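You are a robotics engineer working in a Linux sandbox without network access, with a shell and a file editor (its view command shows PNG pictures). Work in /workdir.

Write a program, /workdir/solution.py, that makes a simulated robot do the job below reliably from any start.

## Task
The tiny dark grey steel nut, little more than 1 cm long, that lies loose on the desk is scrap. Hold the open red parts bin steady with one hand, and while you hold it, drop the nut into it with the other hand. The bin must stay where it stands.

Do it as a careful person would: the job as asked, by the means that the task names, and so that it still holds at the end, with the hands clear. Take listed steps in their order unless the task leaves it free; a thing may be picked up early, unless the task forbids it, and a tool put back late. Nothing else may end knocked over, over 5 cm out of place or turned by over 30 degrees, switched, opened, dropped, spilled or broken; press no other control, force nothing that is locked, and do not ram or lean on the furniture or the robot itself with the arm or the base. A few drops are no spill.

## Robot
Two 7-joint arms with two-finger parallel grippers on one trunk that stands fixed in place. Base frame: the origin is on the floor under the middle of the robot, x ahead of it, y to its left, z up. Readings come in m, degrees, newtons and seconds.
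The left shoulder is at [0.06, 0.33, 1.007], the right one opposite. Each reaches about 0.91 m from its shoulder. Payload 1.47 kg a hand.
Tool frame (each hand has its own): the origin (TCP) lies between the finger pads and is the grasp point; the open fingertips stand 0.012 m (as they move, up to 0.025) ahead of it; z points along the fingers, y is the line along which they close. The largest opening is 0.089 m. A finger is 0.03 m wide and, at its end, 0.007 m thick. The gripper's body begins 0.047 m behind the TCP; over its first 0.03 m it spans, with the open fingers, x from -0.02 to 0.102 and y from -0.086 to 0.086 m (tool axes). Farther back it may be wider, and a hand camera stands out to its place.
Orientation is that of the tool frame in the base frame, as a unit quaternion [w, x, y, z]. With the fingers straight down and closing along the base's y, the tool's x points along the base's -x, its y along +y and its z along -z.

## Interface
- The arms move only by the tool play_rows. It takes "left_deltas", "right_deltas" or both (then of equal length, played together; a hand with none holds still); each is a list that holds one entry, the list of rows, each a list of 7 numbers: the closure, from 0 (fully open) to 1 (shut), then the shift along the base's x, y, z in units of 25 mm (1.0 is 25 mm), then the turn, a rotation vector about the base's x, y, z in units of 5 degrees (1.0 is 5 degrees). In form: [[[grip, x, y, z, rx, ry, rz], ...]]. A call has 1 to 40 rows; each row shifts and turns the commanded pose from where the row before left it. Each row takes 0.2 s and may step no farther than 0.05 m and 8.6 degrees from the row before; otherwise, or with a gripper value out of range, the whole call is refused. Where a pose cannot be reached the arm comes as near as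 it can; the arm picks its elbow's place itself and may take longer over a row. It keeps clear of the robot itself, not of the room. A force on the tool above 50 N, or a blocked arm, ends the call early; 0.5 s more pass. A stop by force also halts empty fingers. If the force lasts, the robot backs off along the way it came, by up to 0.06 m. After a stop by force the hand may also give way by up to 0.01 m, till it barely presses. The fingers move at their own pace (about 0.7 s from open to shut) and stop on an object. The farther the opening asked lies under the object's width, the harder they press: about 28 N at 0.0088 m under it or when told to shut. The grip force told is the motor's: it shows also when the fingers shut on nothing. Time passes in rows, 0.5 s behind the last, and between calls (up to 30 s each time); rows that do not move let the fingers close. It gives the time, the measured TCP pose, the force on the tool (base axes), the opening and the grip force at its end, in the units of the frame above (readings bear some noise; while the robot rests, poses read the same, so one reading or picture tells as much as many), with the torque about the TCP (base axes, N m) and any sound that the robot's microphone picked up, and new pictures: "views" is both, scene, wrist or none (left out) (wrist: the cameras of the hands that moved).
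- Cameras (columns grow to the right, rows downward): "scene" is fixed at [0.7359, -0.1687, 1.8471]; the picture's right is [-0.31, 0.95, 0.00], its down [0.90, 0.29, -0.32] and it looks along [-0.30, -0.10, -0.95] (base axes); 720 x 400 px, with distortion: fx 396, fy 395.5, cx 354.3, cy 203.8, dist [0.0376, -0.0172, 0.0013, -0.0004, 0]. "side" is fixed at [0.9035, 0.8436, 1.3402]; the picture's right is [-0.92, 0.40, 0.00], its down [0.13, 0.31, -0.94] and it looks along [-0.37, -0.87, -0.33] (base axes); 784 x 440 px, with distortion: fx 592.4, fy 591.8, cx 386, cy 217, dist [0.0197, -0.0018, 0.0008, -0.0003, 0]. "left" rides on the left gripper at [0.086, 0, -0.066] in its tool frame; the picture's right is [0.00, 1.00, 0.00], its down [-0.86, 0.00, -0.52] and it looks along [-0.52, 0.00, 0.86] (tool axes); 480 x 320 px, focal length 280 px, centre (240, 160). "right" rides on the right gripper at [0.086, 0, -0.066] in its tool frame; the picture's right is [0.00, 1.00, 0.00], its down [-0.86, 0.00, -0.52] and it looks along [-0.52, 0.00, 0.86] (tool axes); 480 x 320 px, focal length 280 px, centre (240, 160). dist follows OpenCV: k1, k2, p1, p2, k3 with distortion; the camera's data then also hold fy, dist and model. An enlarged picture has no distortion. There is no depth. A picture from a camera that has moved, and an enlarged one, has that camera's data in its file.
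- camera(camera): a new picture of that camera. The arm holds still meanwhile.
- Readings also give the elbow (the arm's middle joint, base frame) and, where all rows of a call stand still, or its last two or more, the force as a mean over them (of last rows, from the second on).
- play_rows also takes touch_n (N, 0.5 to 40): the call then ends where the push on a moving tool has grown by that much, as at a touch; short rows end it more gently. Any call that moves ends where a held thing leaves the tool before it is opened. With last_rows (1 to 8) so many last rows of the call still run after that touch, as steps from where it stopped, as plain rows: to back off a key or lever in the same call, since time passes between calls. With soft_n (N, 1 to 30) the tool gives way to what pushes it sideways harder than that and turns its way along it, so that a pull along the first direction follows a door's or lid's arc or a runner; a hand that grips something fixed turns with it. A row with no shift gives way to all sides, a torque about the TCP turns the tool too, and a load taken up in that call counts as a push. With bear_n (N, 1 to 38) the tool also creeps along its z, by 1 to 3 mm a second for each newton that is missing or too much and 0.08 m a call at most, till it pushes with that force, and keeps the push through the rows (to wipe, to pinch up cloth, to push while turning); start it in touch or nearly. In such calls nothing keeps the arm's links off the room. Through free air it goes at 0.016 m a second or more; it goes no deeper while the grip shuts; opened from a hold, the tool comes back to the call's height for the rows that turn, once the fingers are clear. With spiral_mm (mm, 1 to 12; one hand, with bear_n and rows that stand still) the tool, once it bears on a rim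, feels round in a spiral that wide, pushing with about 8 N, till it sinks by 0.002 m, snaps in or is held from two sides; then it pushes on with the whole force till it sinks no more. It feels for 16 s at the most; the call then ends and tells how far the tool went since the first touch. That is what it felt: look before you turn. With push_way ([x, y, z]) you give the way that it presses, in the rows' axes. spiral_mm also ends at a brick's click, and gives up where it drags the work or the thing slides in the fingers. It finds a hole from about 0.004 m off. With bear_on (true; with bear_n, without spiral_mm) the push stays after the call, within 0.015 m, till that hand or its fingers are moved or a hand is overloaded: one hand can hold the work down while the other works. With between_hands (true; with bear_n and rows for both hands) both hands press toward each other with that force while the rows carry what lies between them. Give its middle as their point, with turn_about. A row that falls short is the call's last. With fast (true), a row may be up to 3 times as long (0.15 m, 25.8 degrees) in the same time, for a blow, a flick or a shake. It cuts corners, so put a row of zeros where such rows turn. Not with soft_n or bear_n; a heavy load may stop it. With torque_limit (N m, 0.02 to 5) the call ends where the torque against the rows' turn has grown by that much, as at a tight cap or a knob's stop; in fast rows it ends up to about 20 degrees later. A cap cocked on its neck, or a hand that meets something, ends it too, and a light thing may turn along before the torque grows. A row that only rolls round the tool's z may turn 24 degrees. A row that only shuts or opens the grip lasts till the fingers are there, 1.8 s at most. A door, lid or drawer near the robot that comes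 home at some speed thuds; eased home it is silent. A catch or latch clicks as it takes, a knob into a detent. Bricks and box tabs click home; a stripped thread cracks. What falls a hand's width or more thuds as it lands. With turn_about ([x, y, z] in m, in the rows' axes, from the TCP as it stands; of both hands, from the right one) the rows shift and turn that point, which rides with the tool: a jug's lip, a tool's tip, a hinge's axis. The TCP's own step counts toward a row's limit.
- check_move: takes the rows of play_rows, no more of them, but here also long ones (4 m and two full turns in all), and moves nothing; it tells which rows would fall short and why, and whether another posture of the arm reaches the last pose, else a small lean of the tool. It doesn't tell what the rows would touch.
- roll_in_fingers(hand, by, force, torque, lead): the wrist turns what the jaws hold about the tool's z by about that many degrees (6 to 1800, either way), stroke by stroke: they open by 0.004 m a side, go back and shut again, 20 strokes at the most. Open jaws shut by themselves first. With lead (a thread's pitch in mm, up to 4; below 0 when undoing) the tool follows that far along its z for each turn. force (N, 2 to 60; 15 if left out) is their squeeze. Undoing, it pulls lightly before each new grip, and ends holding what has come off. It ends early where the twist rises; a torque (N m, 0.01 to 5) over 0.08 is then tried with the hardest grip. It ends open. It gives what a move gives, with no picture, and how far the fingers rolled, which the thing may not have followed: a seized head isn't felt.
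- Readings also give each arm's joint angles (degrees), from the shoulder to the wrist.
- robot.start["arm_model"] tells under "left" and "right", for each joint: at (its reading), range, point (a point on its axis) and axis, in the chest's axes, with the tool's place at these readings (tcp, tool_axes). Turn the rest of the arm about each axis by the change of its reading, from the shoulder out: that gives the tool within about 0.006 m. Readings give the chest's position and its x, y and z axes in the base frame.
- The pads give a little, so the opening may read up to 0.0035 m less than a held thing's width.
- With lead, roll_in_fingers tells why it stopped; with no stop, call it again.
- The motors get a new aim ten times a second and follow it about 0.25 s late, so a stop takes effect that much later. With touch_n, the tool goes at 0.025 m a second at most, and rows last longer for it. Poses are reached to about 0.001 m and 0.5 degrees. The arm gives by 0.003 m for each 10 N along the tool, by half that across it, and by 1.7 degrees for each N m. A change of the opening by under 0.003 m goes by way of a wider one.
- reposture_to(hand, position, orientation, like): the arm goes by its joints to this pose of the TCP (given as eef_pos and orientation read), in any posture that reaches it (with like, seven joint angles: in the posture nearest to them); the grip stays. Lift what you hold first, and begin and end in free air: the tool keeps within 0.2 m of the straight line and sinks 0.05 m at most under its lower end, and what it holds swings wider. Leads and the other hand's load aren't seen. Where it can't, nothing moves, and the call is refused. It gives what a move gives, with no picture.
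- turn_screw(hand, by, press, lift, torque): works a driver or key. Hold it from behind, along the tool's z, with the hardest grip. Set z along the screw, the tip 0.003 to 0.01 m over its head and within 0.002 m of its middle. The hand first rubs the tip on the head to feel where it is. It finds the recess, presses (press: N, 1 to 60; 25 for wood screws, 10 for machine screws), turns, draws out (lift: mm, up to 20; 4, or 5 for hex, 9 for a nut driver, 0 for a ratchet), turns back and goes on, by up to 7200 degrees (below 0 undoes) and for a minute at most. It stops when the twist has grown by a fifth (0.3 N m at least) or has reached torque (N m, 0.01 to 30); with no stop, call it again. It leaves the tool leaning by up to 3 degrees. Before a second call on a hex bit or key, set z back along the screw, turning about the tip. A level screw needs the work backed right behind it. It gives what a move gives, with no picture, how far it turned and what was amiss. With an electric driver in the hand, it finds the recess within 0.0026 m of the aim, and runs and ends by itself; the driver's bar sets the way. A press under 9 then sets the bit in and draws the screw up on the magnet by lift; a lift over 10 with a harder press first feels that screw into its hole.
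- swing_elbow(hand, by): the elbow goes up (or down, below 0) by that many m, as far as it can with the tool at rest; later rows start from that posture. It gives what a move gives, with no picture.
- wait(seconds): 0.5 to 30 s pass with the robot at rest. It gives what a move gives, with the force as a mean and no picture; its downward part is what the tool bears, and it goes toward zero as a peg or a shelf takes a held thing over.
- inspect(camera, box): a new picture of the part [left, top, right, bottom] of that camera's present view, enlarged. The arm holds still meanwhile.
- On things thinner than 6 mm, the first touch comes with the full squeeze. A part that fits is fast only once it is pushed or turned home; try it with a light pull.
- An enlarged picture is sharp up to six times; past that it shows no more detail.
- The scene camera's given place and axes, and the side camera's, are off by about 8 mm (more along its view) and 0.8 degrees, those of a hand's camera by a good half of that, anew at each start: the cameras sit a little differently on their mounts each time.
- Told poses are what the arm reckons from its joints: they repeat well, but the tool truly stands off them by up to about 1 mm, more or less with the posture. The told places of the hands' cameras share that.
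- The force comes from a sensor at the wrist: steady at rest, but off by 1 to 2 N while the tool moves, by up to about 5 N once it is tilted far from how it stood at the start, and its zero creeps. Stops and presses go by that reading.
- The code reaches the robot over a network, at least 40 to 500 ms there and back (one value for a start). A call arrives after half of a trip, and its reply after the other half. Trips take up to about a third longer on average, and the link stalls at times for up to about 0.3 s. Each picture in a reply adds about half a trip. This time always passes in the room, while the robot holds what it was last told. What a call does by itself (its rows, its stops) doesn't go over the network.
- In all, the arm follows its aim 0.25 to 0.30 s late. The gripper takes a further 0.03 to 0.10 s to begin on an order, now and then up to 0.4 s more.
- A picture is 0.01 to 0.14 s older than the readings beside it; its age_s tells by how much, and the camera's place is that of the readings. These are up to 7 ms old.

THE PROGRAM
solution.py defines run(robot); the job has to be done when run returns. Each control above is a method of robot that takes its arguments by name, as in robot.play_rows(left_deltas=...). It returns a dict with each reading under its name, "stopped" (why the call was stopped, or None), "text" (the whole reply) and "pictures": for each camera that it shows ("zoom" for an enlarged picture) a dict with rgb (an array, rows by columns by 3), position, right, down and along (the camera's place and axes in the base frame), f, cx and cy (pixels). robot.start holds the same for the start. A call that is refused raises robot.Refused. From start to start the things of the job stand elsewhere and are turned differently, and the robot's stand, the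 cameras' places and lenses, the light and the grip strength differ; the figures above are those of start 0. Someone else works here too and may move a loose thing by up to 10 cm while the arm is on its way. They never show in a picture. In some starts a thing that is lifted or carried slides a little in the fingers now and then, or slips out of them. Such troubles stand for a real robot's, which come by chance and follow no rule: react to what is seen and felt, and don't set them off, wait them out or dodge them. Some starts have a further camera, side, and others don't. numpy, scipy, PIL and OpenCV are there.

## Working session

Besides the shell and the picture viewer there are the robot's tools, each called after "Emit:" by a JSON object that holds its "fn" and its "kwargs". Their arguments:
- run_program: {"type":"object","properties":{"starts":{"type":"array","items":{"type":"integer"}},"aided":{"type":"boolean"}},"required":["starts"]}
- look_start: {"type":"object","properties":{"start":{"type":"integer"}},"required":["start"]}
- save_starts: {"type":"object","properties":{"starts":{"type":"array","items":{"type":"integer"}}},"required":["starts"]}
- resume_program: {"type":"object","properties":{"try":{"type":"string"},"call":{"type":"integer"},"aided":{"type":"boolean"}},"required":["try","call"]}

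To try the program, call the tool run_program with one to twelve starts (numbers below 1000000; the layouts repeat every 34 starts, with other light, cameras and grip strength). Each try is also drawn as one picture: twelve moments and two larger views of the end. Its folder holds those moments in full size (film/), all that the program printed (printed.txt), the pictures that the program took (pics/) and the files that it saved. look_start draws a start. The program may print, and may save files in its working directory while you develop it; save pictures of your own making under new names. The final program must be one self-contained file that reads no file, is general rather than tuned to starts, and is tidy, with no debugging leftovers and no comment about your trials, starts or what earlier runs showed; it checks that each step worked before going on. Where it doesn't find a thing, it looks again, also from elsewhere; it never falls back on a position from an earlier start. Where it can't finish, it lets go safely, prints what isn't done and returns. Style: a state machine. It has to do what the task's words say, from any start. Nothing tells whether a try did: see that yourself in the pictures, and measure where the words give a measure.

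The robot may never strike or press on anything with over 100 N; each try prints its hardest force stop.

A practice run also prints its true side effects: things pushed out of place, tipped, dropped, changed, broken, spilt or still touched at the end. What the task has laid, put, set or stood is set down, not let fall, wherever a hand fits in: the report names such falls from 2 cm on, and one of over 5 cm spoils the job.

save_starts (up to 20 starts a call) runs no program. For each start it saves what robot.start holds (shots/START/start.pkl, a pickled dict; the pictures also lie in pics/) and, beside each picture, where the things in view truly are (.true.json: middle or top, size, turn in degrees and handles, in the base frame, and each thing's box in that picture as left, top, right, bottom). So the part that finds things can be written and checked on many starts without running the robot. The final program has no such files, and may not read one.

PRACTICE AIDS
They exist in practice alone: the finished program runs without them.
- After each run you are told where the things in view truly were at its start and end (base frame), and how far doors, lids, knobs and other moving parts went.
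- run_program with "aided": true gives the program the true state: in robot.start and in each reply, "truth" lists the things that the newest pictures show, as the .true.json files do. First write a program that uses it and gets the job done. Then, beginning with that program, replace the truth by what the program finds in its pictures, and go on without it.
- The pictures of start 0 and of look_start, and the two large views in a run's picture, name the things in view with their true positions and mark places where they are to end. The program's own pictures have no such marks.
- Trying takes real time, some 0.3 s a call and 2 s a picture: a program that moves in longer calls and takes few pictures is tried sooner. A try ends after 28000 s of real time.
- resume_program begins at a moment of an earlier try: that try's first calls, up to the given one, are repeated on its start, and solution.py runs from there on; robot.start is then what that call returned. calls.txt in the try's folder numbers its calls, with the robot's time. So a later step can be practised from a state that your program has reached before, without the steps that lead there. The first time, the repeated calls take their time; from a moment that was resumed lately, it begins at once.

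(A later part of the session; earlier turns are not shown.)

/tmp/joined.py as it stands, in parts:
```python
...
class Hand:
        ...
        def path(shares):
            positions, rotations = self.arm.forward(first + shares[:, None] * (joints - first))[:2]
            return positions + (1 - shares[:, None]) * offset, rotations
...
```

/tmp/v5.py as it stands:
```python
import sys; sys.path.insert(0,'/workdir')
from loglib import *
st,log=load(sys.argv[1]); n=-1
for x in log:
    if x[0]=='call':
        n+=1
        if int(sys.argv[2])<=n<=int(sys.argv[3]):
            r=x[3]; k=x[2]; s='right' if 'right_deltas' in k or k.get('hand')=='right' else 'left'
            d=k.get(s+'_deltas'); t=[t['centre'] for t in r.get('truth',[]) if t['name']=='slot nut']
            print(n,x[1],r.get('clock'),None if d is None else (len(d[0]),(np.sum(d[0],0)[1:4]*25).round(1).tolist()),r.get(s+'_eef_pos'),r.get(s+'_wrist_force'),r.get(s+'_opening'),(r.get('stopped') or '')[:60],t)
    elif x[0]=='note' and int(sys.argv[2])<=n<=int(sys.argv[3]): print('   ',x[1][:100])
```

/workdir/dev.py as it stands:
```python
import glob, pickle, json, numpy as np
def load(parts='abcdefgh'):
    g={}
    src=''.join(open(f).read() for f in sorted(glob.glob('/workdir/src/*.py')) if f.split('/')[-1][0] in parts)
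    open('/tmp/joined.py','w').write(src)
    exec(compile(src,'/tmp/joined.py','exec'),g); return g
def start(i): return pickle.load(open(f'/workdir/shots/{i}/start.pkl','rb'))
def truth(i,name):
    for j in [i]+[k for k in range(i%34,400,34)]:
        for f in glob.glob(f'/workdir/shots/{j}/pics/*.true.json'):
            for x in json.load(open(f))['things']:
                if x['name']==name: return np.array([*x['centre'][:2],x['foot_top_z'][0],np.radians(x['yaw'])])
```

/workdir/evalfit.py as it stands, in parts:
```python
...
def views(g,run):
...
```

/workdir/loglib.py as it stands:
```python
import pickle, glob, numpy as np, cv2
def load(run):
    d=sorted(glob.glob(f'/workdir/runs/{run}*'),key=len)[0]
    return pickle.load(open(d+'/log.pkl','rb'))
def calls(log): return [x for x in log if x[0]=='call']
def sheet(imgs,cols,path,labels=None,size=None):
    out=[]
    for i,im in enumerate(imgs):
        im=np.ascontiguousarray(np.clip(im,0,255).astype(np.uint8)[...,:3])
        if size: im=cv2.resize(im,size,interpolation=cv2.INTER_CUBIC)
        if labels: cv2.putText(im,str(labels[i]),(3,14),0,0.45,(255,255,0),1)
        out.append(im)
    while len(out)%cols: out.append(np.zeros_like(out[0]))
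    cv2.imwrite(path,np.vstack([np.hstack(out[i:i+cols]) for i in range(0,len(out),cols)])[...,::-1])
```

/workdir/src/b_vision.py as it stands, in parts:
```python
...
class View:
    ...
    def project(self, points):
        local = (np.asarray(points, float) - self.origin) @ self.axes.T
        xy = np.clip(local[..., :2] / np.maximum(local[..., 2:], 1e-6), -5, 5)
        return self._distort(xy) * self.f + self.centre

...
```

Emit:
{"fn": "run_program", "kwargs": {"starts": [11,12,14,15,18,20,21,23], "aided": true}}

```text
start 11: the program ran to its end; ended at 196 s after 98 calls; force stops 0; side effects: none; picture: runs/009_start11/film.png
truly, at the start (base frame, m): slot nut middle [0.549, -0.288, 0.753], turned -82.0 degrees; reject bin middle [0.6, -0.1, 0.812], turned -180.0 degrees
truly, at the end (base frame, m): slot nut middle [0.662, -0.126, 0.757], turned 177.0 degrees; reject bin middle [0.6, -0.1, 0.812], turned -180.0 degrees; panel clamp knob middle [0.376, -0.581, 0.794], turned to -0.0 degrees (shut 0.0, open 180.0); conveyor clamp knob middle [0.324, -0.581, 0.794], turned to 0.0 degrees (shut 0.0, open 180.0); emergency stop switch middle [0.411, -0.49, 0.725], slid to 0.0 (shut 0.0, open 0.006); green start button middle [0.282, -0.554, 0.746], slid to -0.0 (shut 0.0, open 0.002); red stop button middle [0.249, -0.554, 0.746], slid to -0.0 (shut 0.0, open 0.002); mode key switch middle [0.249, -0.526, 0.727], turned to 0.0 degrees (shut 0.0, open 90.0); grey reset button middle [0.282, -0.543, 0.72], slid to -0.0 (shut 0.0, open 0.002)
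truly, parts that move: panel clamp knob turns from 0 (shut) to 180 (open) degrees: -0 at the start, -0 to -0 on the way, -0 at the end; conveyor clamp knob turns from 0 (shut) to 180 (open) degrees: 0 at the start, 0 to 0 on the way, 0 at the end; emergency stop switch slides from 0 (shut) to 6 (open) mm: 0 at the start, 0 to 0 on the way, 0 at the end; green start button slides from 0 (shut) to 2 (open) mm: -0 at the start, -0 to -0 on the way, -0 at the end; red stop button slides from 0 (shut) to 2 (open) mm: -0 at the start, -0 to -0 on the way, -0 at the end; mode key switch turns from 0 (shut) to 90 (open) degrees: 0 at the start, 0 to 0 on the way, 0 at the end; grey reset button slides from 0 (shut) to 2 (open) mm: -0 at the start, -0 to -0 on the way, -0 at the end; laptop's lid turns from 0 (shut) to 130 (open) degrees: -0 at the start, -0 to -0 on the way, -0 at the end
carry_nut: let go at d=0.0106
The nut slipped out of the fingers.
carry_nut: stopped in row 16 (right hand): the held thing left the tool; the commanded pose is now the measured one
The nut slipped out of the fingers.
Done: the nut is in the bin.

start 12: the program ran to its end; ended at 180 s after 91 calls; force stops 0; side effects: none; picture: runs/009_start12/film.png
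truly, at the start (base frame, m): slot nut middle [0.636, -0.39, 0.753], turned -145.0 degrees; reject bin middle [0.592, -0.148, 0.812], turned 164.0 degrees; panel clamp knob middle [0.376, -0.581, 0.794], turned to -0.0 degrees (shut 0.0, open 180.0); conveyor clamp knob middle [0.324, -0.581, 0.794], turned to 0.0 degrees (shut 0.0, open 180.0); emergency stop switch middle [0.411, -0.49, 0.725], slid to 0.0 (shut 0.0, open 0.006); green start button middle [0.282, -0.554, 0.746], slid to -0.0 (shut 0.0, open 0.002); red stop button middle [0.249, -0.554, 0.746], slid to -0.0 (shut 0.0, open 0.002)
truly, at the end (base frame, m): slot nut middle [0.575, -0.171, 0.758], turned 0.0 degrees; reject bin middle [0.593, -0.148, 0.812], turned 164.0 degrees; panel clamp knob middle [0.376, -0.581, 0.794], turned to -0.0 degrees (shut 0.0, open 180.0); conveyor clamp knob middle [0.324, -0.581, 0.794], turned to 0.0 degrees (shut 0.0, open 180.0); emergency stop switch middle [0.411, -0.49, 0.725], slid to 0.0 (shut 0.0, open 0.006); green start button middle [0.282, -0.554, 0.746], slid to -0.0 (shut 0.0, open 0.002); red stop button middle [0.249, -0.554, 0.746], slid to -0.0 (shut 0.0, open 0.002); mode key switch middle [0.249, -0.526, 0.727], turned to 0.0 degrees (shut 0.0, open 90.0); grey reset button middle [0.282, -0.543, 0.72], slid to -0.0 (shut 0.0, open 0.002)
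truly, parts that move: panel clamp knob turns from 0 (shut) to 180 (open) degrees: -0 at the start, -0 to -0 on the way, -0 at the end; conveyor clamp knob turns from 0 (shut) to 180 (open) degrees: 0 at the start, 0 to 0 on the way, 0 at the end; emergency stop switch slides from 0 (shut) to 6 (open) mm: 0 at the start, 0 to 0 on the way, 0 at the end; green start button slides from 0 (shut) to 2 (open) mm: -0 at the start, -0 to -0 on the way, -0 at the end; red stop button slides from 0 (shut) to 2 (open) mm: -0 at the start, -0 to -0 on the way, -0 at the end; mode key switch turns from 0 (shut) to 90 (open) degrees: 0 at the start, 0 to 0 on the way, 0 at the end; laptop's lid turns from 0 (shut) to 130 (open) degrees: -0 at the start, -0 to -0 on the way, -0 at the end; handling clamp knob turns from 0 (shut) to 180 (open) degrees: 0 at the start, 0 to 0 on the way, 0 at the end
carry_nut: let go at d=0.0162
The nut slipped out of the fingers.
Done: the nut is in the bin.

start 14: the program ran to its end; ended at 440 s after 286 calls; force stops 0; side effects: none; picture: runs/009_start14/film.png
truly, at the start (base frame, m): slot nut middle [0.635, -0.29, 0.753], turned 76.0 degrees; reject bin middle [0.589, -0.038, 0.812], turned -155.0 degrees
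truly, at the end (base frame, m): slot nut middle [0.599, -0.167, 0.753], turned -125.0 degrees; reject bin middle [0.589, -0.036, 0.812], turned -154.0 degrees; panel clamp knob middle [0.376, -0.581, 0.794], turned to -0.0 degrees (shut 0.0, open 180.0); conveyor clamp knob middle [0.324, -0.581, 0.794], turned to 0.0 degrees (shut 0.0, open 180.0); emergency stop switch middle [0.411, -0.49, 0.725], slid to 0.0 (shut 0.0, open 0.006); green start button middle [0.282, -0.554, 0.746], slid to -0.0 (shut 0.0, open 0.002); red stop button middle [0.249, -0.554, 0.746], slid to -0.0 (shut 0.0, open 0.002); mode key switch middle [0.249, -0.527, 0.727], turned to 0.0 degrees (shut 0.0, open 90.0); grey reset button middle [0.282, -0.544, 0.72], slid to -0.0 (shut 0.0, open 0.002)
truly, parts that move: panel clamp knob turns from 0 (shut) to 180 (open) degrees: -0 at the start, -0 to -0 on the way, -0 at the end; conveyor clamp knob turns from 0 (shut) to 180 (open) degrees: 0 at the start, 0 to 0 on the way, 0 at the end; emergency stop switch slides from 0 (shut) to 6 (open) mm: 0 at the start, 0 to 0 on the way, 0 at the end; green start button slides from 0 (shut) to 2 (open) mm: -0 at the start, -0 to -0 on the way, -0 at the end; red stop button slides from 0 (shut) to 2 (open) mm: -0 at the start, -0 to -0 on the way, -0 at the end; mode key switch turns from 0 (shut) to 90 (open) degrees: 0 at the start, 0 to 0 on the way, 0 at the end; handling clamp knob turns from 0 (shut) to 180 (open) degrees: 0 at the start, 0 to 0 on the way, 0 at the end; feed clamp knob turns from 0 (shut) to 180 (open) degrees: -0 at the start, -0 to -0 on the way, -0 at the end
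carry_nut: let go at d=0.0161
The nut slipped out of the fingers.
Giving up: too many tries at widen_search.
Not done: the nut was not seen in the bin.

start 15: the program ran to its end; ended at 130 s after 66 calls; force stops 0; side effects: none; picture: runs/009_start15/film.png
truly, at the start (base frame, m): slot nut middle [0.801, -0.321, 0.753], turned 3.0 degrees; reject bin middle [0.606, 0.096, 0.812], turned -80.0 degrees; conveyor clamp knob middle [0.324, -0.531, 0.794], turned to 0.0 degrees (shut 0.0, open 180.0); panel clamp knob middle [0.376, -0.531, 0.794], turned to -0.0 degrees (shut 0.0, open 180.0); green start button middle [0.282, -0.504, 0.746], slid to -0.0 (shut 0.0, open 0.002); red stop button middle [0.249, -0.504, 0.746], slid to -0.0 (shut 0.0, open 0.002); grey reset button middle [0.282, -0.494, 0.72], slid to -0.0 (shut 0.0, open 0.002); mode key switch middle [0.249, -0.477, 0.727], turned to 0.0 degrees (shut 0.0, open 90.0); black workpiece middle [0.542, -0.87, 0.849], turned 180.0 degrees; emergency stop switch middle [0.411, -0.44, 0.725], slid to 0.0 (shut 0.0, open 0.006); console clamp knob middle [0.024, -0.531, 0.793], turned to -0.0 degrees (shut 0.0, open 180.0)
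truly, at the end (base frame, m): slot nut middle [0.532, 0.091, 0.758], turned 86.0 degrees; reject bin middle [0.604, 0.098, 0.812], turned -81.0 degrees; panel clamp knob middle [0.376, -0.531, 0.794], turned to -0.0 degrees (shut 0.0, open 180.0); conveyor clamp knob middle [0.324, -0.531, 0.794], turned to 0.0 degrees (shut 0.0, open 180.0); green start button middle [0.282, -0.504, 0.746], slid to -0.0 (shut 0.0, open 0.002); emergency stop switch middle [0.411, -0.44, 0.725], slid to 0.0 (shut 0.0, open 0.006); red stop button middle [0.249, -0.504, 0.746], slid to -0.0 (shut 0.0, open 0.002); mode key switch middle [0.249, -0.477, 0.727], turned to 0.0 degrees (shut 0.0, open 90.0); grey reset button middle [0.282, -0.494, 0.72], slid to -0.0 (shut 0.0, open 0.002)
truly, parts that move: conveyor clamp knob turns from 0 (shut) to 180 (open) degrees: 0 at the start, 0 to 0 on the way, 0 at the end; panel clamp knob turns from 0 (shut) to 180 (open) degrees: -0 at the start, -0 to -0 on the way, -0 at the end; green start button slides from 0 (shut) to 2 (open) mm: -0 at the start, -0 to -0 on the way, -0 at the end; red stop button slides from 0 (shut) to 2 (open) mm: -0 at the start, -0 to -0 on the way, -0 at the end; grey reset button slides from 0 (shut) to 2 (open) mm: -0 at the start, -0 to -0 on the way, -0 at the end; mode key switch turns from 0 (shut) to 90 (open) degrees: 0 at the start, 0 to 0 on the way, 0 at the end; emergency stop switch slides from 0 (shut) to 6 (open) mm: 0 at the start, 0 to 0 on the way, 0 at the end; console clamp knob turns from 0 (shut) to 180 (open) degrees: -0 at the start, -0 to -0 on the way, -0 at the end
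carry_nut: let go at d=0.0039
The nut slipped out of the fingers.
Done: the nut is in the bin.

start 18: the program ran to its end; ended at 156 s after 84 calls; force stops 0; side effects: none; picture: runs/009_start18/film.png
truly, at the start (base frame, m): slot nut middle [0.572, -0.312, 0.753], turned -100.0 degrees; reject bin middle [0.613, -0.034, 0.812], turned 1.0 degrees
truly, at the end (base frame, m): slot nut middle [0.616, -0.122, 0.757], turned 1.0 degrees; reject bin middle [0.612, -0.035, 0.812], turned 1.0 degrees; conveyor clamp knob middle [0.374, -0.531, 0.794], turned to 0.0 degrees (shut 0.0, open 180.0); panel clamp knob middle [0.426, -0.531, 0.794], turned to -0.0 degrees (shut 0.0, open 180.0); green start button middle [0.332, -0.504, 0.746], slid to -0.0 (shut 0.0, open 0.002); red stop button middle [0.299, -0.504, 0.746], slid to -0.0 (shut 0.0, open 0.002); mode key switch middle [0.299, -0.477, 0.727], turned to 0.0 degrees (shut 0.0, open 90.0); emergency stop switch middle [0.461, -0.44, 0.725], slid to 0.0 (shut 0.0, open 0.006); grey reset button middle [0.332, -0.494, 0.72], slid to -0.0 (shut 0.0, open 0.002)
truly, parts that move: conveyor clamp knob turns from 0 (shut) to 180 (open) degrees: 0 at the start, 0 to 0 on the way, 0 at the end; panel clamp knob turns from 0 (shut) to 180 (open) degrees: -0 at the start, -0 to -0 on the way, -0 at the end; green start button slides from 0 (shut) to 2 (open) mm: -0 at the start, -0 to -0 on the way, -0 at the end; red stop button slides from 0 (shut) to 2 (open) mm: -0 at the start, -0 to -0 on the way, -0 at the end; mode key switch turns from 0 (shut) to 90 (open) degrees: 0 at the start, 0 to 0 on the way, 0 at the end; emergency stop switch slides from 0 (shut) to 6 (open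) mm: 0 at the start, 0 to 0 on the way, 0 at the end; grey reset button slides from 0 (shut) to 2 (open) mm: -0 at the start, -0 to -0 on the way, -0 at the end; handling clamp knob turns from 0 (shut) to 180 (open) degrees: 0 at the start, 0 to 0 on the way, 0 at the end
carry_nut: let go at d=0.0111
The nut slipped out of the fingers.
carry_nut: stopped in row 9 (right hand): the held thing left the tool; the commanded pose is now the measured one
The nut slipped out of the fingers.
Done: the nut is in the bin.

start 20: the program ran to its end; ended at 988 s after 630 calls; force stops 0; side effects: slot nut1 is still touched; picture: runs/009_start20/film.png
truly, at the start (base frame, m): slot nut middle [0.821, -0.361, 0.753], turned 159.0 degrees; reject bin middle [0.636, -0.151, 0.812], turned 154.0 degrees; panel clamp knob middle [0.426, -0.581, 0.794], turned to -0.0 degrees (shut 0.0, open 180.0); conveyor clamp knob middle [0.374, -0.581, 0.794], turned to 0.0 degrees (shut 0.0, open 180.0)
truly, at the end (base frame, m): reject bin middle [0.634, -0.147, 0.812], turned 155.0 degrees; conveyor clamp knob middle [0.374, -0.581, 0.794], turned to 0.0 degrees (shut 0.0, open 180.0); panel clamp knob middle [0.426, -0.581, 0.794], turned to -0.0 degrees (shut 0.0, open 180.0); green start button middle [0.332, -0.554, 0.746], slid to -0.0 (shut 0.0, open 0.002); red stop button middle [0.299, -0.554, 0.746], slid to -0.0 (shut 0.0, open 0.002); emergency stop switch middle [0.461, -0.49, 0.725], slid to 0.0 (shut 0.0, open 0.006); mode key switch middle [0.299, -0.527, 0.727], turned to 0.0 degrees (shut 0.0, open 90.0); grey reset button middle [0.332, -0.544, 0.72], slid to -0.0 (shut 0.0, open 0.002)
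truly, parts that move: panel clamp knob turns from 0 (shut) to 180 (open) degrees: -0 at the start, -0 to -0 on the way, -0 at the end; conveyor clamp knob turns from 0 (shut) to 180 (open) degrees: 0 at the start, 0 to 0 on the way, 0 at the end; green start button slides from 0 (shut) to 2 (open) mm: -0 at the start, -0 to -0 on the way, -0 at the end; red stop button slides from 0 (shut) to 2 (open) mm: -0 at the start, -0 to -0 on the way, -0 at the end; emergency stop switch slides from 0 (shut) to 6 (open) mm: 0 at the start, 0 to 0 on the way, 0 at the end; mode key switch turns from 0 (shut) to 90 (open) degrees: 0 at the start, 0 to 0 on the way, 0 at the end; laptop's lid turns from 0 (shut) to 130 (open) degrees: -0 at the start, -0 to -0 on the way, -0 at the end; feed clamp knob turns from 0 (shut) to 180 (open) degrees: -0 at the start, -0 to -0 on the way, -0 at the end
carry_nut: let go at d=0.0040
The nut slipped out of the fingers.
Giving up: too many tries at sight_nut.
Not done: the nut was not seen in the bin.

start 21: the program ran to its end; ended at 204 s after 87 calls; force stops 0; side effects: none; picture: runs/009_start21/film.png
truly, at the start (base frame, m): reject bin middle [0.591, -0.043, 0.812], turned -169.0 degrees; emergency stop switch middle [0.411, -0.49, 0.725], slid to 0.0 (shut 0.0, open 0.006); panel clamp knob middle [0.376, -0.581, 0.794], turned to -0.0 degrees (shut 0.0, open 180.0); conveyor clamp knob middle [0.324, -0.581, 0.794], turned to 0.0 degrees (shut 0.0, open 180.0)
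truly, at the end (base frame, m): slot nut middle [0.627, -0.063, 0.758], turned -94.0 degrees; reject bin middle [0.589, -0.042, 0.812], turned -170.0 degrees; panel clamp knob middle [0.376, -0.581, 0.794], turned to -0.0 degrees (shut 0.0, open 180.0); conveyor clamp knob middle [0.324, -0.581, 0.794], turned to 0.0 degrees (shut 0.0, open 180.0); emergency stop switch middle [0.411, -0.49, 0.725], slid to 0.0 (shut 0.0, open 0.006); green start button middle [0.282, -0.554, 0.746], slid to -0.0 (shut 0.0, open 0.002); red stop button middle [0.249, -0.554, 0.746], slid to -0.0 (shut 0.0, open 0.002); mode key switch middle [0.249, -0.527, 0.727], turned to 0.0 degrees (shut 0.0, open 90.0); grey reset button middle [0.282, -0.544, 0.72], slid to -0.0 (shut 0.0, open 0.002)
truly, parts that move: emergency stop switch slides from 0 (shut) to 6 (open) mm: 0 at the start, 0 to 0 on the way, 0 at the end; panel clamp knob turns from 0 (shut) to 180 (open) degrees: -0 at the start, -0 to -0 on the way, -0 at the end; conveyor clamp knob turns from 0 (shut) to 180 (open) degrees: 0 at the start, 0 to 0 on the way, 0 at the end; green start button slides from 0 (shut) to 2 (open) mm: -0 at the start, -0 to -0 on the way, -0 at the end; red stop button slides from 0 (shut) to 2 (open) mm: -0 at the start, -0 to -0 on the way, -0 at the end; mode key switch turns from 0 (shut) to 90 (open) degrees: 0 at the start, 0 to 0 on the way, 0 at the end; laptop's lid turns from 0 (shut) to 130 (open) degrees: -0 at the start, -0 to -0 on the way, -0 at the end; feed clamp knob turns from 0 (shut) to 180 (open) degrees: -0 at the start, -0 to -0 on the way, -0 at the end
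carry_nut: let go at d=0.0078
The nut slipped out of the fingers.
Done: the nut is in the bin.

start 23: the program ran to its end; ended at 240 s after 119 calls; force stops 0; side effects: none; picture: runs/009_start23/film.png
truly, at the start (base frame, m): slot nut middle [0.6, -0.306, 0.753], turned 133.0 degrees; reject bin middle [0.602, -0.047, 0.812], turned 175.0 degrees
truly, at the end (base frame, m): slot nut middle [0.605, -0.075, 0.758], turned 69.0 degrees; reject bin middle [0.601, -0.047, 0.812], turned 175.0 degrees; panel clamp knob middle [0.376, -0.581, 0.794], turned to -0.0 degrees (shut 0.0, open 180.0); conveyor clamp knob middle [0.324, -0.581, 0.794], turned to 0.0 degrees (shut 0.0, open 180.0); emergency stop switch middle [0.411, -0.49, 0.725], slid to 0.0 (shut 0.0, open 0.006); green start button middle [0.282, -0.554, 0.746], slid to -0.0 (shut 0.0, open 0.002); red stop button middle [0.249, -0.554, 0.746], slid to -0.0 (shut 0.0, open 0.002); mode key switch middle [0.249, -0.527, 0.727], turned to 0.0 degrees (shut 0.0, open 90.0); grey reset button middle [0.282, -0.544, 0.72], slid to -0.0 (shut 0.0, open 0.002)
truly, parts that move: panel clamp knob turns from 0 (shut) to 180 (open) degrees: -0 at the start, -0 to -0 on the way, -0 at the end; conveyor clamp knob turns from 0 (shut) to 180 (open) degrees: 0 at the start, 0 to 0 on the way, 0 at the end; emergency stop switch slides from 0 (shut) to 6 (open) mm: 0 at the start, 0 to 0 on the way, 0 at the end; green start button slides from 0 (shut) to 2 (open) mm: -0 at the start, -0 to -0 on the way, -0 at the end; red stop button slides from 0 (shut) to 2 (open) mm: -0 at the start, -0 to -0 on the way, -0 at the end; laptop's lid turns from 0 (shut) to 130 (open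) degrees: -0 at the start, -0 to -0 on the way, -0 at the end; handling clamp knob turns from 0 (shut) to 180 (open) degrees: 0 at the start, 0 to 0 on the way, 0 at the end; grey reset button slides from 0 (shut) to 2 (open) mm: -0 at the start, -0 to -0 on the way, -0 at the end
carry_nut: let go at d=0.0078
The nut slipped out of the fingers.
carry_nut: stopped in row 31 (right hand): the held thing left the tool; the commanded pose is now the measured one
The nut slipped out of the fingers.
Done: the nut is in the bin.
```

```bash
cd /workdir; python3 rep.py 9 | cut -c1-700; cat > /tmp/v6.py <<'E'
import sys; sys.path.insert(0,'/workdir')
import dev; from evalfit import *
g=dev.load()
V=views(g,sys.argv[1]); a,b=int(sys.argv[2]),int(sys.argv[3]); kinds=sys.argv[4:] or ['camera','inspect']
sel=[v for v in V if a<=v['n']<=b and v['kind'] in kinds][:16]
ims=[]
for v in sel:
    im=v['view'].rgb.copy()
    if v['truth']: cv2.circle(im,tuple(v['view'].project(np.array(v['truth']['centre'])).astype(int).tolist()),16,(0,255,0),1)
    ims.append(im)
sheet(ims,4,'/tmp/a.png',[f"{v['n']} {v['kind']} {v['side']}" for v in sel],(400,267))
E
python3 /tmp/v6.py 009_start14 34 120
```

```text
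009_start11 t=196 sv ch sb hb[l 0mm z-1 0d] sn(0.99/0/0) an(0.89/1/1)(0.02/80/11) sn(0.95/1/1) an(0.99/1/1)(0.99/0/0) gn[l0 o7.9] cn REC LOST sn(0.47/0/1T180) an(0.89/3/1T180)(0.95/2/2T180) gn[l-24 o7.9] cn REC LOST sn(0.23/88/9) SN sn(0.25/134/68)(0.14/179/63)(0.23/89/42)(0.85/1/1) F
009_start12 t=180 sv ch sb hb[l 1mm z-1 -0d] sn(0.86/3/1) an(0.81/2/3)(0.86/1/4) gn[l0 o7.9] cn REC LOST sn(0.92/53/0T180) an RAKE !touch sn(0.34/4/0T180)(0.44/3/2T180) an(0.80/1/2T180)(0.86/4/2T180) gn[l0 o7.9] cn dn sn(0.70/4/0T90) F
009_start14 t=440 sv ch sb hb[l 1mm z-1 -0d] sn(0.98/0/1) an(0.99/0/2)(0.97/0/3) gn[l0 o7.9] cn REC LOST sn(0.04/204/47T180)(0.16/190/73T180) SN sn(0.11/200/49T180)(0.15/196/40T180) SN sn(0.31/239/60T180)(0.14/186/61T180)(0.15/189/61T180)(0.19/232/28T180) SN WS SN sn SN sn SN WS SN sn SN sn(0.30/276/33T180) SN sn(0.11/188/73T180) SN sn SN sn SN sn(0.53/363/54T180) ch sb hb[r 17mm z+1 -0d] sn SN WS SN sn(0.63/401/83T180) sn SN WS SN sn(0.48/396/53T180) sn SN WS SN sn(0.49/397/56T180) sn SN WS SN sn(0.41/396/54T180) sn SN WS SN sn(0.67/401/80T180) sn SN WS SN sn(0.48/396/58T180) sn SN WS SN sn(0.64/401/80T180) sn SN WS SN sn(0.44/396/58T180) sn SN WS SN sn(0.52/397/54T180) sn SN WS SN sn(0.26/
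009_start15 t=130 sv ch sb hb[l 6mm z+0 0d] sn(1.00/2/0) an(1.00/2/0)(0.96/2/2) gn[l15 o22.0] sn(0.77/2/2) an(0.91/1/1)(0.91/1/1) gn[l22 o8.0] cn REC LOST sn(0.84/4/1T90) F
009_start18 t=156 sv ch sb hb[l 7mm z-2 -0d] sn(0.99/0/1) an(0.80/1/1)(0.05/71/22) sn(0.71/1/0) an(0.49/1/4)(0.56/2/2) gn[l0 o12.0] cn REC LOST sn(0.95/1/0) an(0.91/2/1)(0.96/0/1) gn[l0 o8.1] cn REC LOST sn(0.78/0/0) F
009_start20 t=988 sv ch sb hb[l 1mm z-1 -0d] sn(0.96/2/1) an(0.97/1/1)(0.96/1/1) gn[l15 o8.0] cn REC LOST sn(0.05/649/63T180) SN sn SN sn(0.07/682/32T180)(0.17/511/11T180) SN WS SN sn(0.54/756/2T180) sn(0.37/894/87T180) SN WS SN sn(0.57/757/5T180) sn(0.46/895/89T180) sn(0.26/1340/6T180)(0.37/893/87T180)(0.05/1308/85T180) SN WS SN sn SN sn(0.19/626/49T180) SN WS SN sn SN sn SN sn SN sn SN sn SN sn(0.17/885/89T180) SN sn SN sn SN sn SN sn(0.52/643/13T180) ch sb hb[l 1mm z-1 -0d] sn(0.41/715/16T180) sn(0.04/686/3T180)(0.35/742/10T180)(0.17/694/1T180) SN WS SN sn(0.59/757/5T180) sn(0.37/895/87T180)(0.45/896/88T180) sn(0.49/893/87T180) an CHG ch sb hb[r 7mm z-0 -0d] sn(0.14/1177/86T180) SN WS SN 
009_start21 t=204 sv ch sb hb[l 1mm z-1 -0d] sn(0.92/1/0) an(0.60/1/0)(0.99/0/0) gn[l35 o8.1] cn REC LOST sn(0.45/51/2T180) an RAKE !touch sn(0.95/1/1T180) an(0.78/2/2T180)(0.48/5/3T180) gn[l0 o12.0] cn dn sn(0.86/0/1T90) F
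009_start23 t=240 sv ch sb hb[l 1mm z-2 -0d] sn(0.85/1/1) an(0.80/0/0)(0.44/0/2) gn[l0 o8.1] cn REC LOST sn(0.05/186/89T180)(0.38/1/89T180) SN sn(0.56/60/1T180) an RAKE !touch sn(0.51/1/1T180) an(0.96/2/2T180)(0.93/3/3T180) gn[l-15 o11.9] cn REC LOST sn(0.60/2/1T180) an(0.78/1/1T180)(0.75/1/0T180) gn[l0 o11.9] cn dn sn(0.76/2/0T90) F
```

View /tmp/a.png

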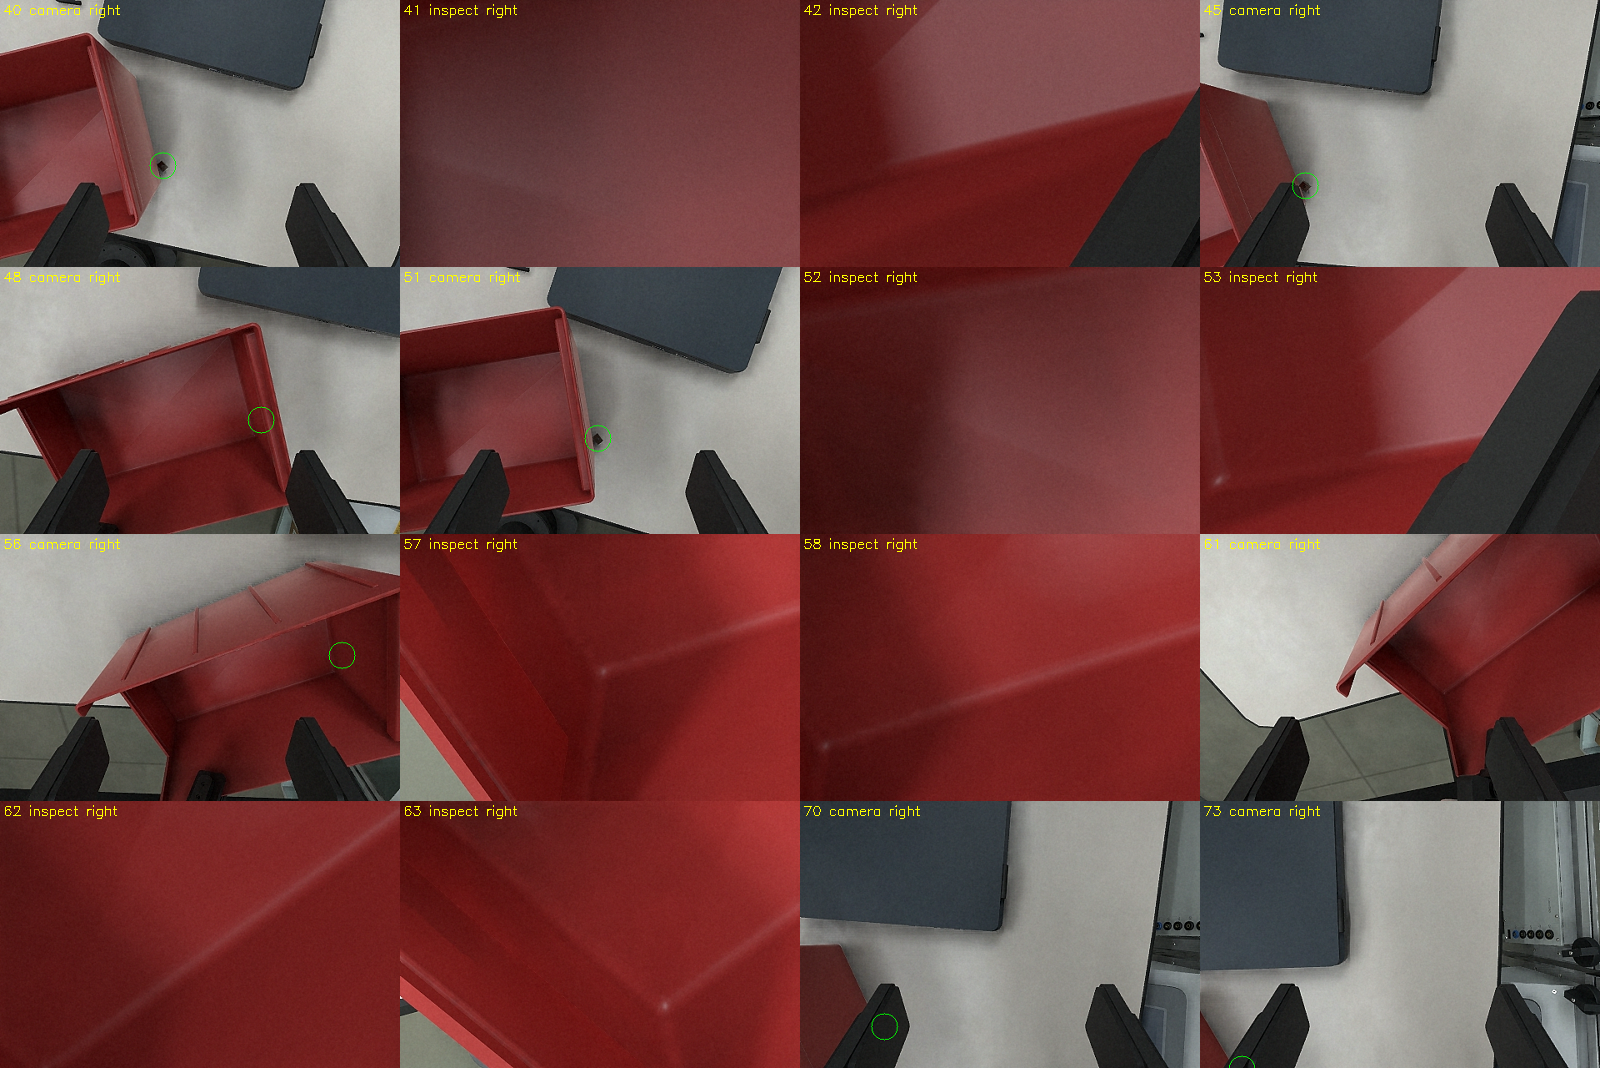

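```bash
cd /workdir && python3 /tmp/v5.py 009_start20 30 42 | cut -c1-220; cat > /tmp/v7.py <<'E'
import sys; sys.path.insert(0,'/workdir')
from loglib import *
ims=[];labs=[]
for run in ('009_start14','009_start20'):
    st,log=load(run); last=None;n=-1;seen=[]
    for x in log:
        if x[0]=='call': n+=1; last=x
        if x[0]=='fit' and x[2][1]>0.33 and n>45:
            p=x[2][0]
            if any(np.linalg.norm(p[:2]-q)<.01 for q in seen): continue
            seen.append(p[:2]); ims.append(last[3]['pictures']['zoom']['rgb']); labs.append(f"{run[-2:]} {n} {p[:3].round(3)} {x[2][1]:.2f}")
sheet(ims[:16],4,'/tmp/b.png',labs,(400,267))
E
python3 /tmp/v7.py; python3 /tmp/v6.py 009_start20 34 80 camera
```

```text
30 play_rows 58.4 (5, [0.0, 0.0, 10.0]) [0.8226, -0.362, 0.7891] [1.0, -0.8, 0.0] 0.008  [[0.821, -0.362, 0.763]]
31 play_rows 61.8 (13, [-34.8, 10.0, 135.2]) [0.7876, -0.3523, 0.9242] [0.4, -0.8, -0.4] 0.008  [[0.787, -0.352, 0.898]]
    >> carry_nut t=61.8 call=32
       bin_is_held True [0.6353, -0.1521, 0.7494, 2.6815]
32 check_move None (6, [-189.5, 20.5, 33.0]) None None None  [[0.787, -0.352, 0.898]]
33 play_rows 66.2 (13, [-189.5, 20.5, 33.0]) [0.5977, -0.3327, 0.9578] [0.7, 0.9, -0.3] 0.008  [[0.586, -0.327, 0.936]]
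       option 170 2.9378
34 play_rows 69.0 (10, [25.8, 51.0, -0.2]) [0.6234, -0.2806, 0.9576] [0.3, 0.7, 0.2] 0.008  [[0.612, -0.275, 0.936]]
35 play_rows 70.5 (3, [0.0, 0.0, 0.0]) [0.6234, -0.2807, 0.9575] [0.1, 0.4, 0.1] 0.0163  [[0.078, 0.079, 0.143]]
36 play_rows 72.1 (3, [0.0, 0.0, 0.0]) [0.6234, -0.2807, 0.9576] [0.5, 0.5, -0.2] 0.0  [[0.078, 0.079, 0.143]]
    PRINT carry_nut: let go at d=0.0040
    >> recover t=72.1 call=37
    >> nut_lost t=72.1 call=37
    PRINT The nut slipped out of the fingers.
    >> sight_nut t=72.1 call=37
37 play_rows 74.0 (3, [0.0, 0.0, 0.0]) [0.6233, -0.2807, 0.9575] [0.3, 0.4, 0.0] 0.0889  [[0.078, 0.079, 0.143]]
38 reposture_to 76.4 None [0.6289, -0.2989, 0.9491] [1.1, -1.3, 0.1] 0.0889  [[0.078, 0.079, 0.143]]
39 play_rows 77.6 (2, [0.0, 0.0, 0.0]) [0.629, -0.2988, 0.9493] [1.3, -1.3, 0.2] 0.0889  [[0.078, 0.079, 0.143]]
40 camera None None None None None  [[0.078, 0.079, 0.143]]
41 inspect None None None None None  [[0.078, 0.079, 0.143]]
         fit_nut [0.697, -0.116, 0.7524, 0.5275] 0.0489
42 reposture_to 80.5 None [0.6441, -0.3728, 0.9486] [0.7, -1.3, -0.1] 0.0889  [[0.078, 0.079, 0.143]]
```

View /tmp/b.png

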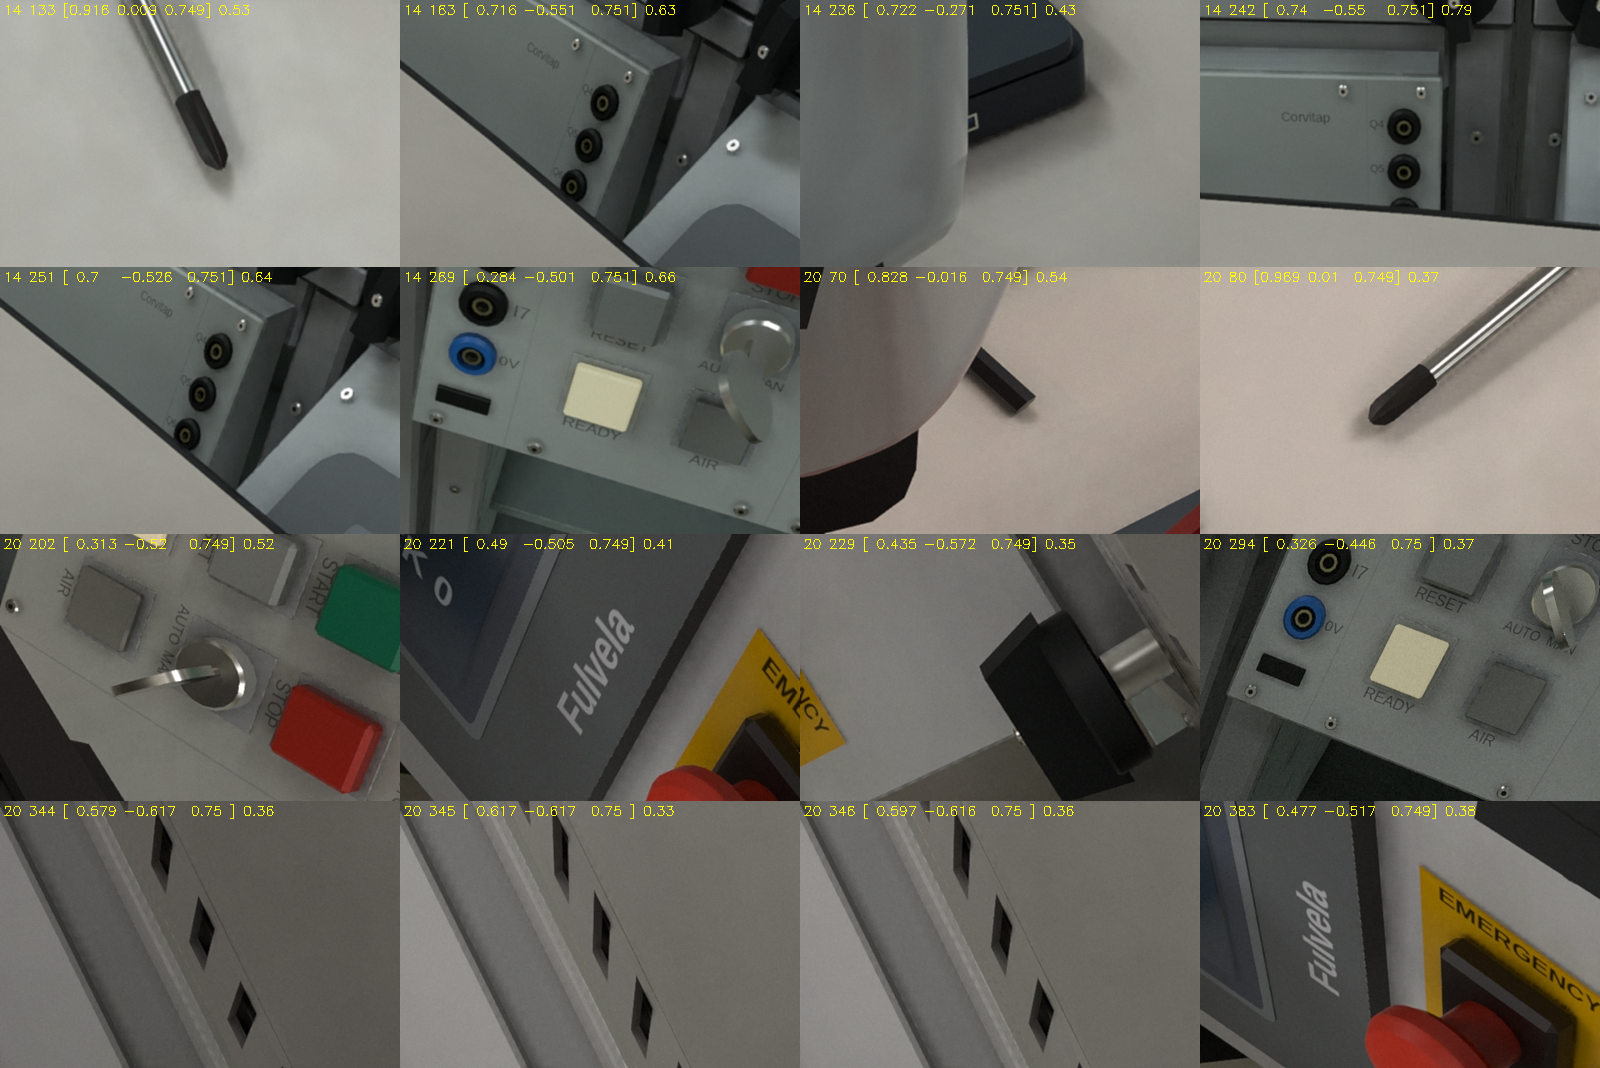

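View /tmp/a.png

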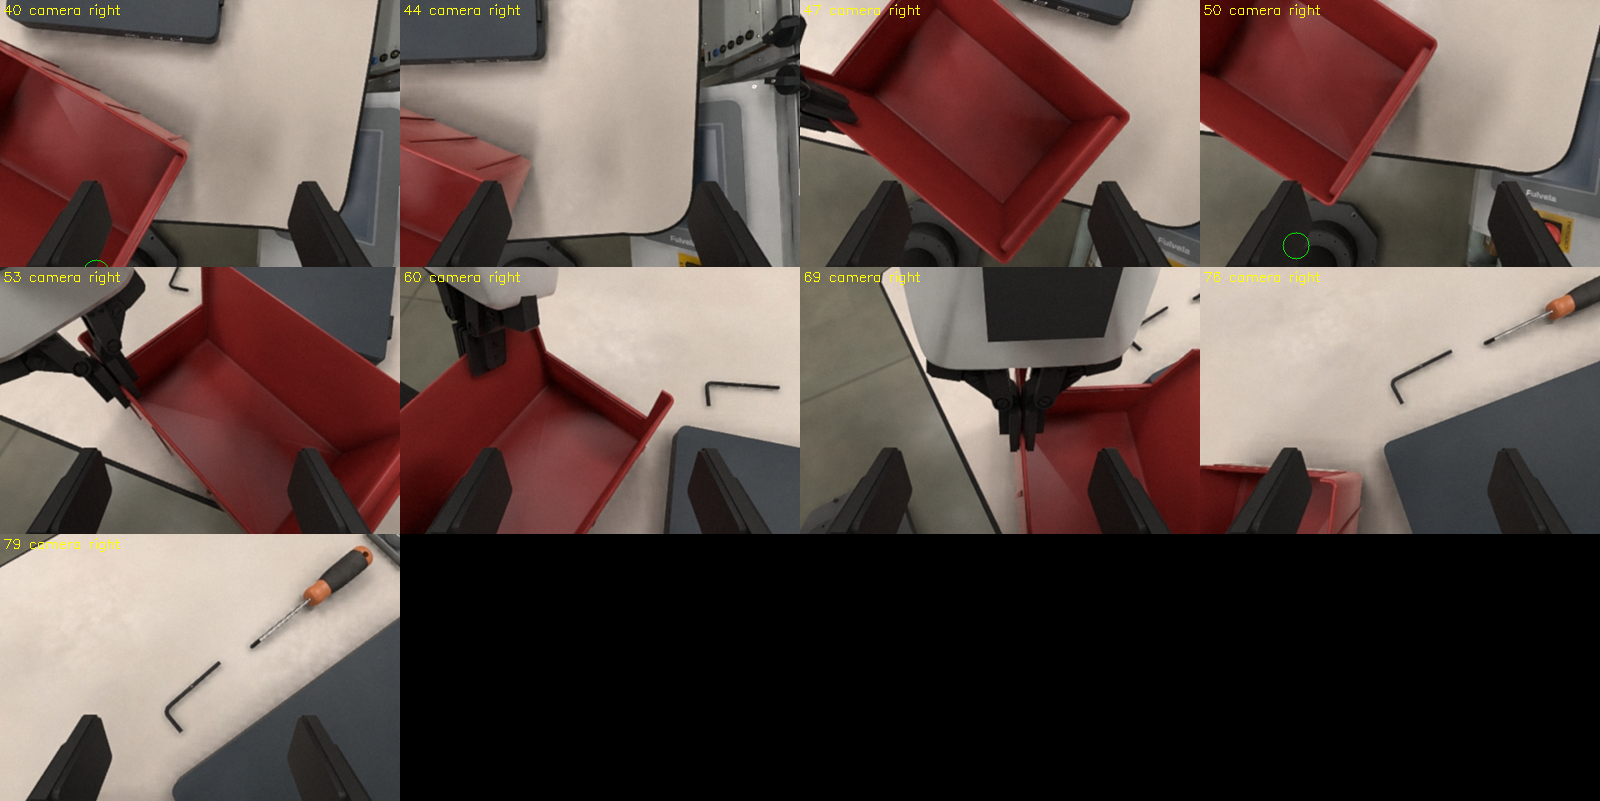

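```bash
cd /workdir
cp /tmp/v5.py t_calls.py; cp /tmp/v6.py t_sheet.py; cp -r src src_v2; cat t_speck.py dev.py; ls runs
```

```text
import dev,json,numpy as np
g=dev.load('abc')
L=json.load(open('layouts.json'))
for cam in('scene','side'):
  o=[]
  for i in range(40):
    v=g['View'](dev.start(i)['pictures'][cam]); n=np.array(L[str(i%34)]['nut']); b=np.array(L[str(i%34)]['bin'])
    sp=g['find_specks'](v,g['desk_mask'](v,b[:3]),.75)
    ok=[np.linalg.norm(q[:2]-n[:2])<(0.06 if cam=='scene' else .1) for s,q in sp]
    if not sp or not ok[0] or sp[0][0]<0.8 or (len(sp)>1 and sp[1][0]>0.5): o.append(f"{i}:"+','.join(f"{s:.2f}{'*' if k else ''}" for (s,q),k in zip(sp[:2],ok)))
  print(cam,' '.join(o))
import glob, pickle, json, numpy as np
def load(parts='abcdefgh'):
    g={}
    src=''.join(open(f).read() for f in sorted(glob.glob('/workdir/src/*.py')) if f.split('/')[-1][0] in parts)
    open('/tmp/joined.py','w').write(src)
    exec(compile(src,'/tmp/joined.py','exec'),g); return g
def start(i): return pickle.load(open(f'/workdir/shots/{i}/start.pkl','rb'))
def truth(i,name):
    for j in [i]+[k for k in range(i%34,400,34)]:
        for f in glob.glob(f'/workdir/shots/{j}/pics/*.true.json'):
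            for x in json.load(open(f))['things']:
                if x['name']==name: return np.array([*x['centre'][:2],x['foot_top_z'][0],np.radians(x['yaw'])])
003_start0
004_start33
005_start1
006_start0
006_start1
006_start17
006_start22
006_start32
006_start6
007_start0
007_start10
007_start13
007_start16
007_start19
007_start22
007_start30
007_start32
008_start2
008_start3
008_start30
008_start4
008_start5
008_start7
008_start8
008_start9
009_start11
009_start12
009_start14
009_start15
009_start18
009_start20
009_start21
009_start23
```

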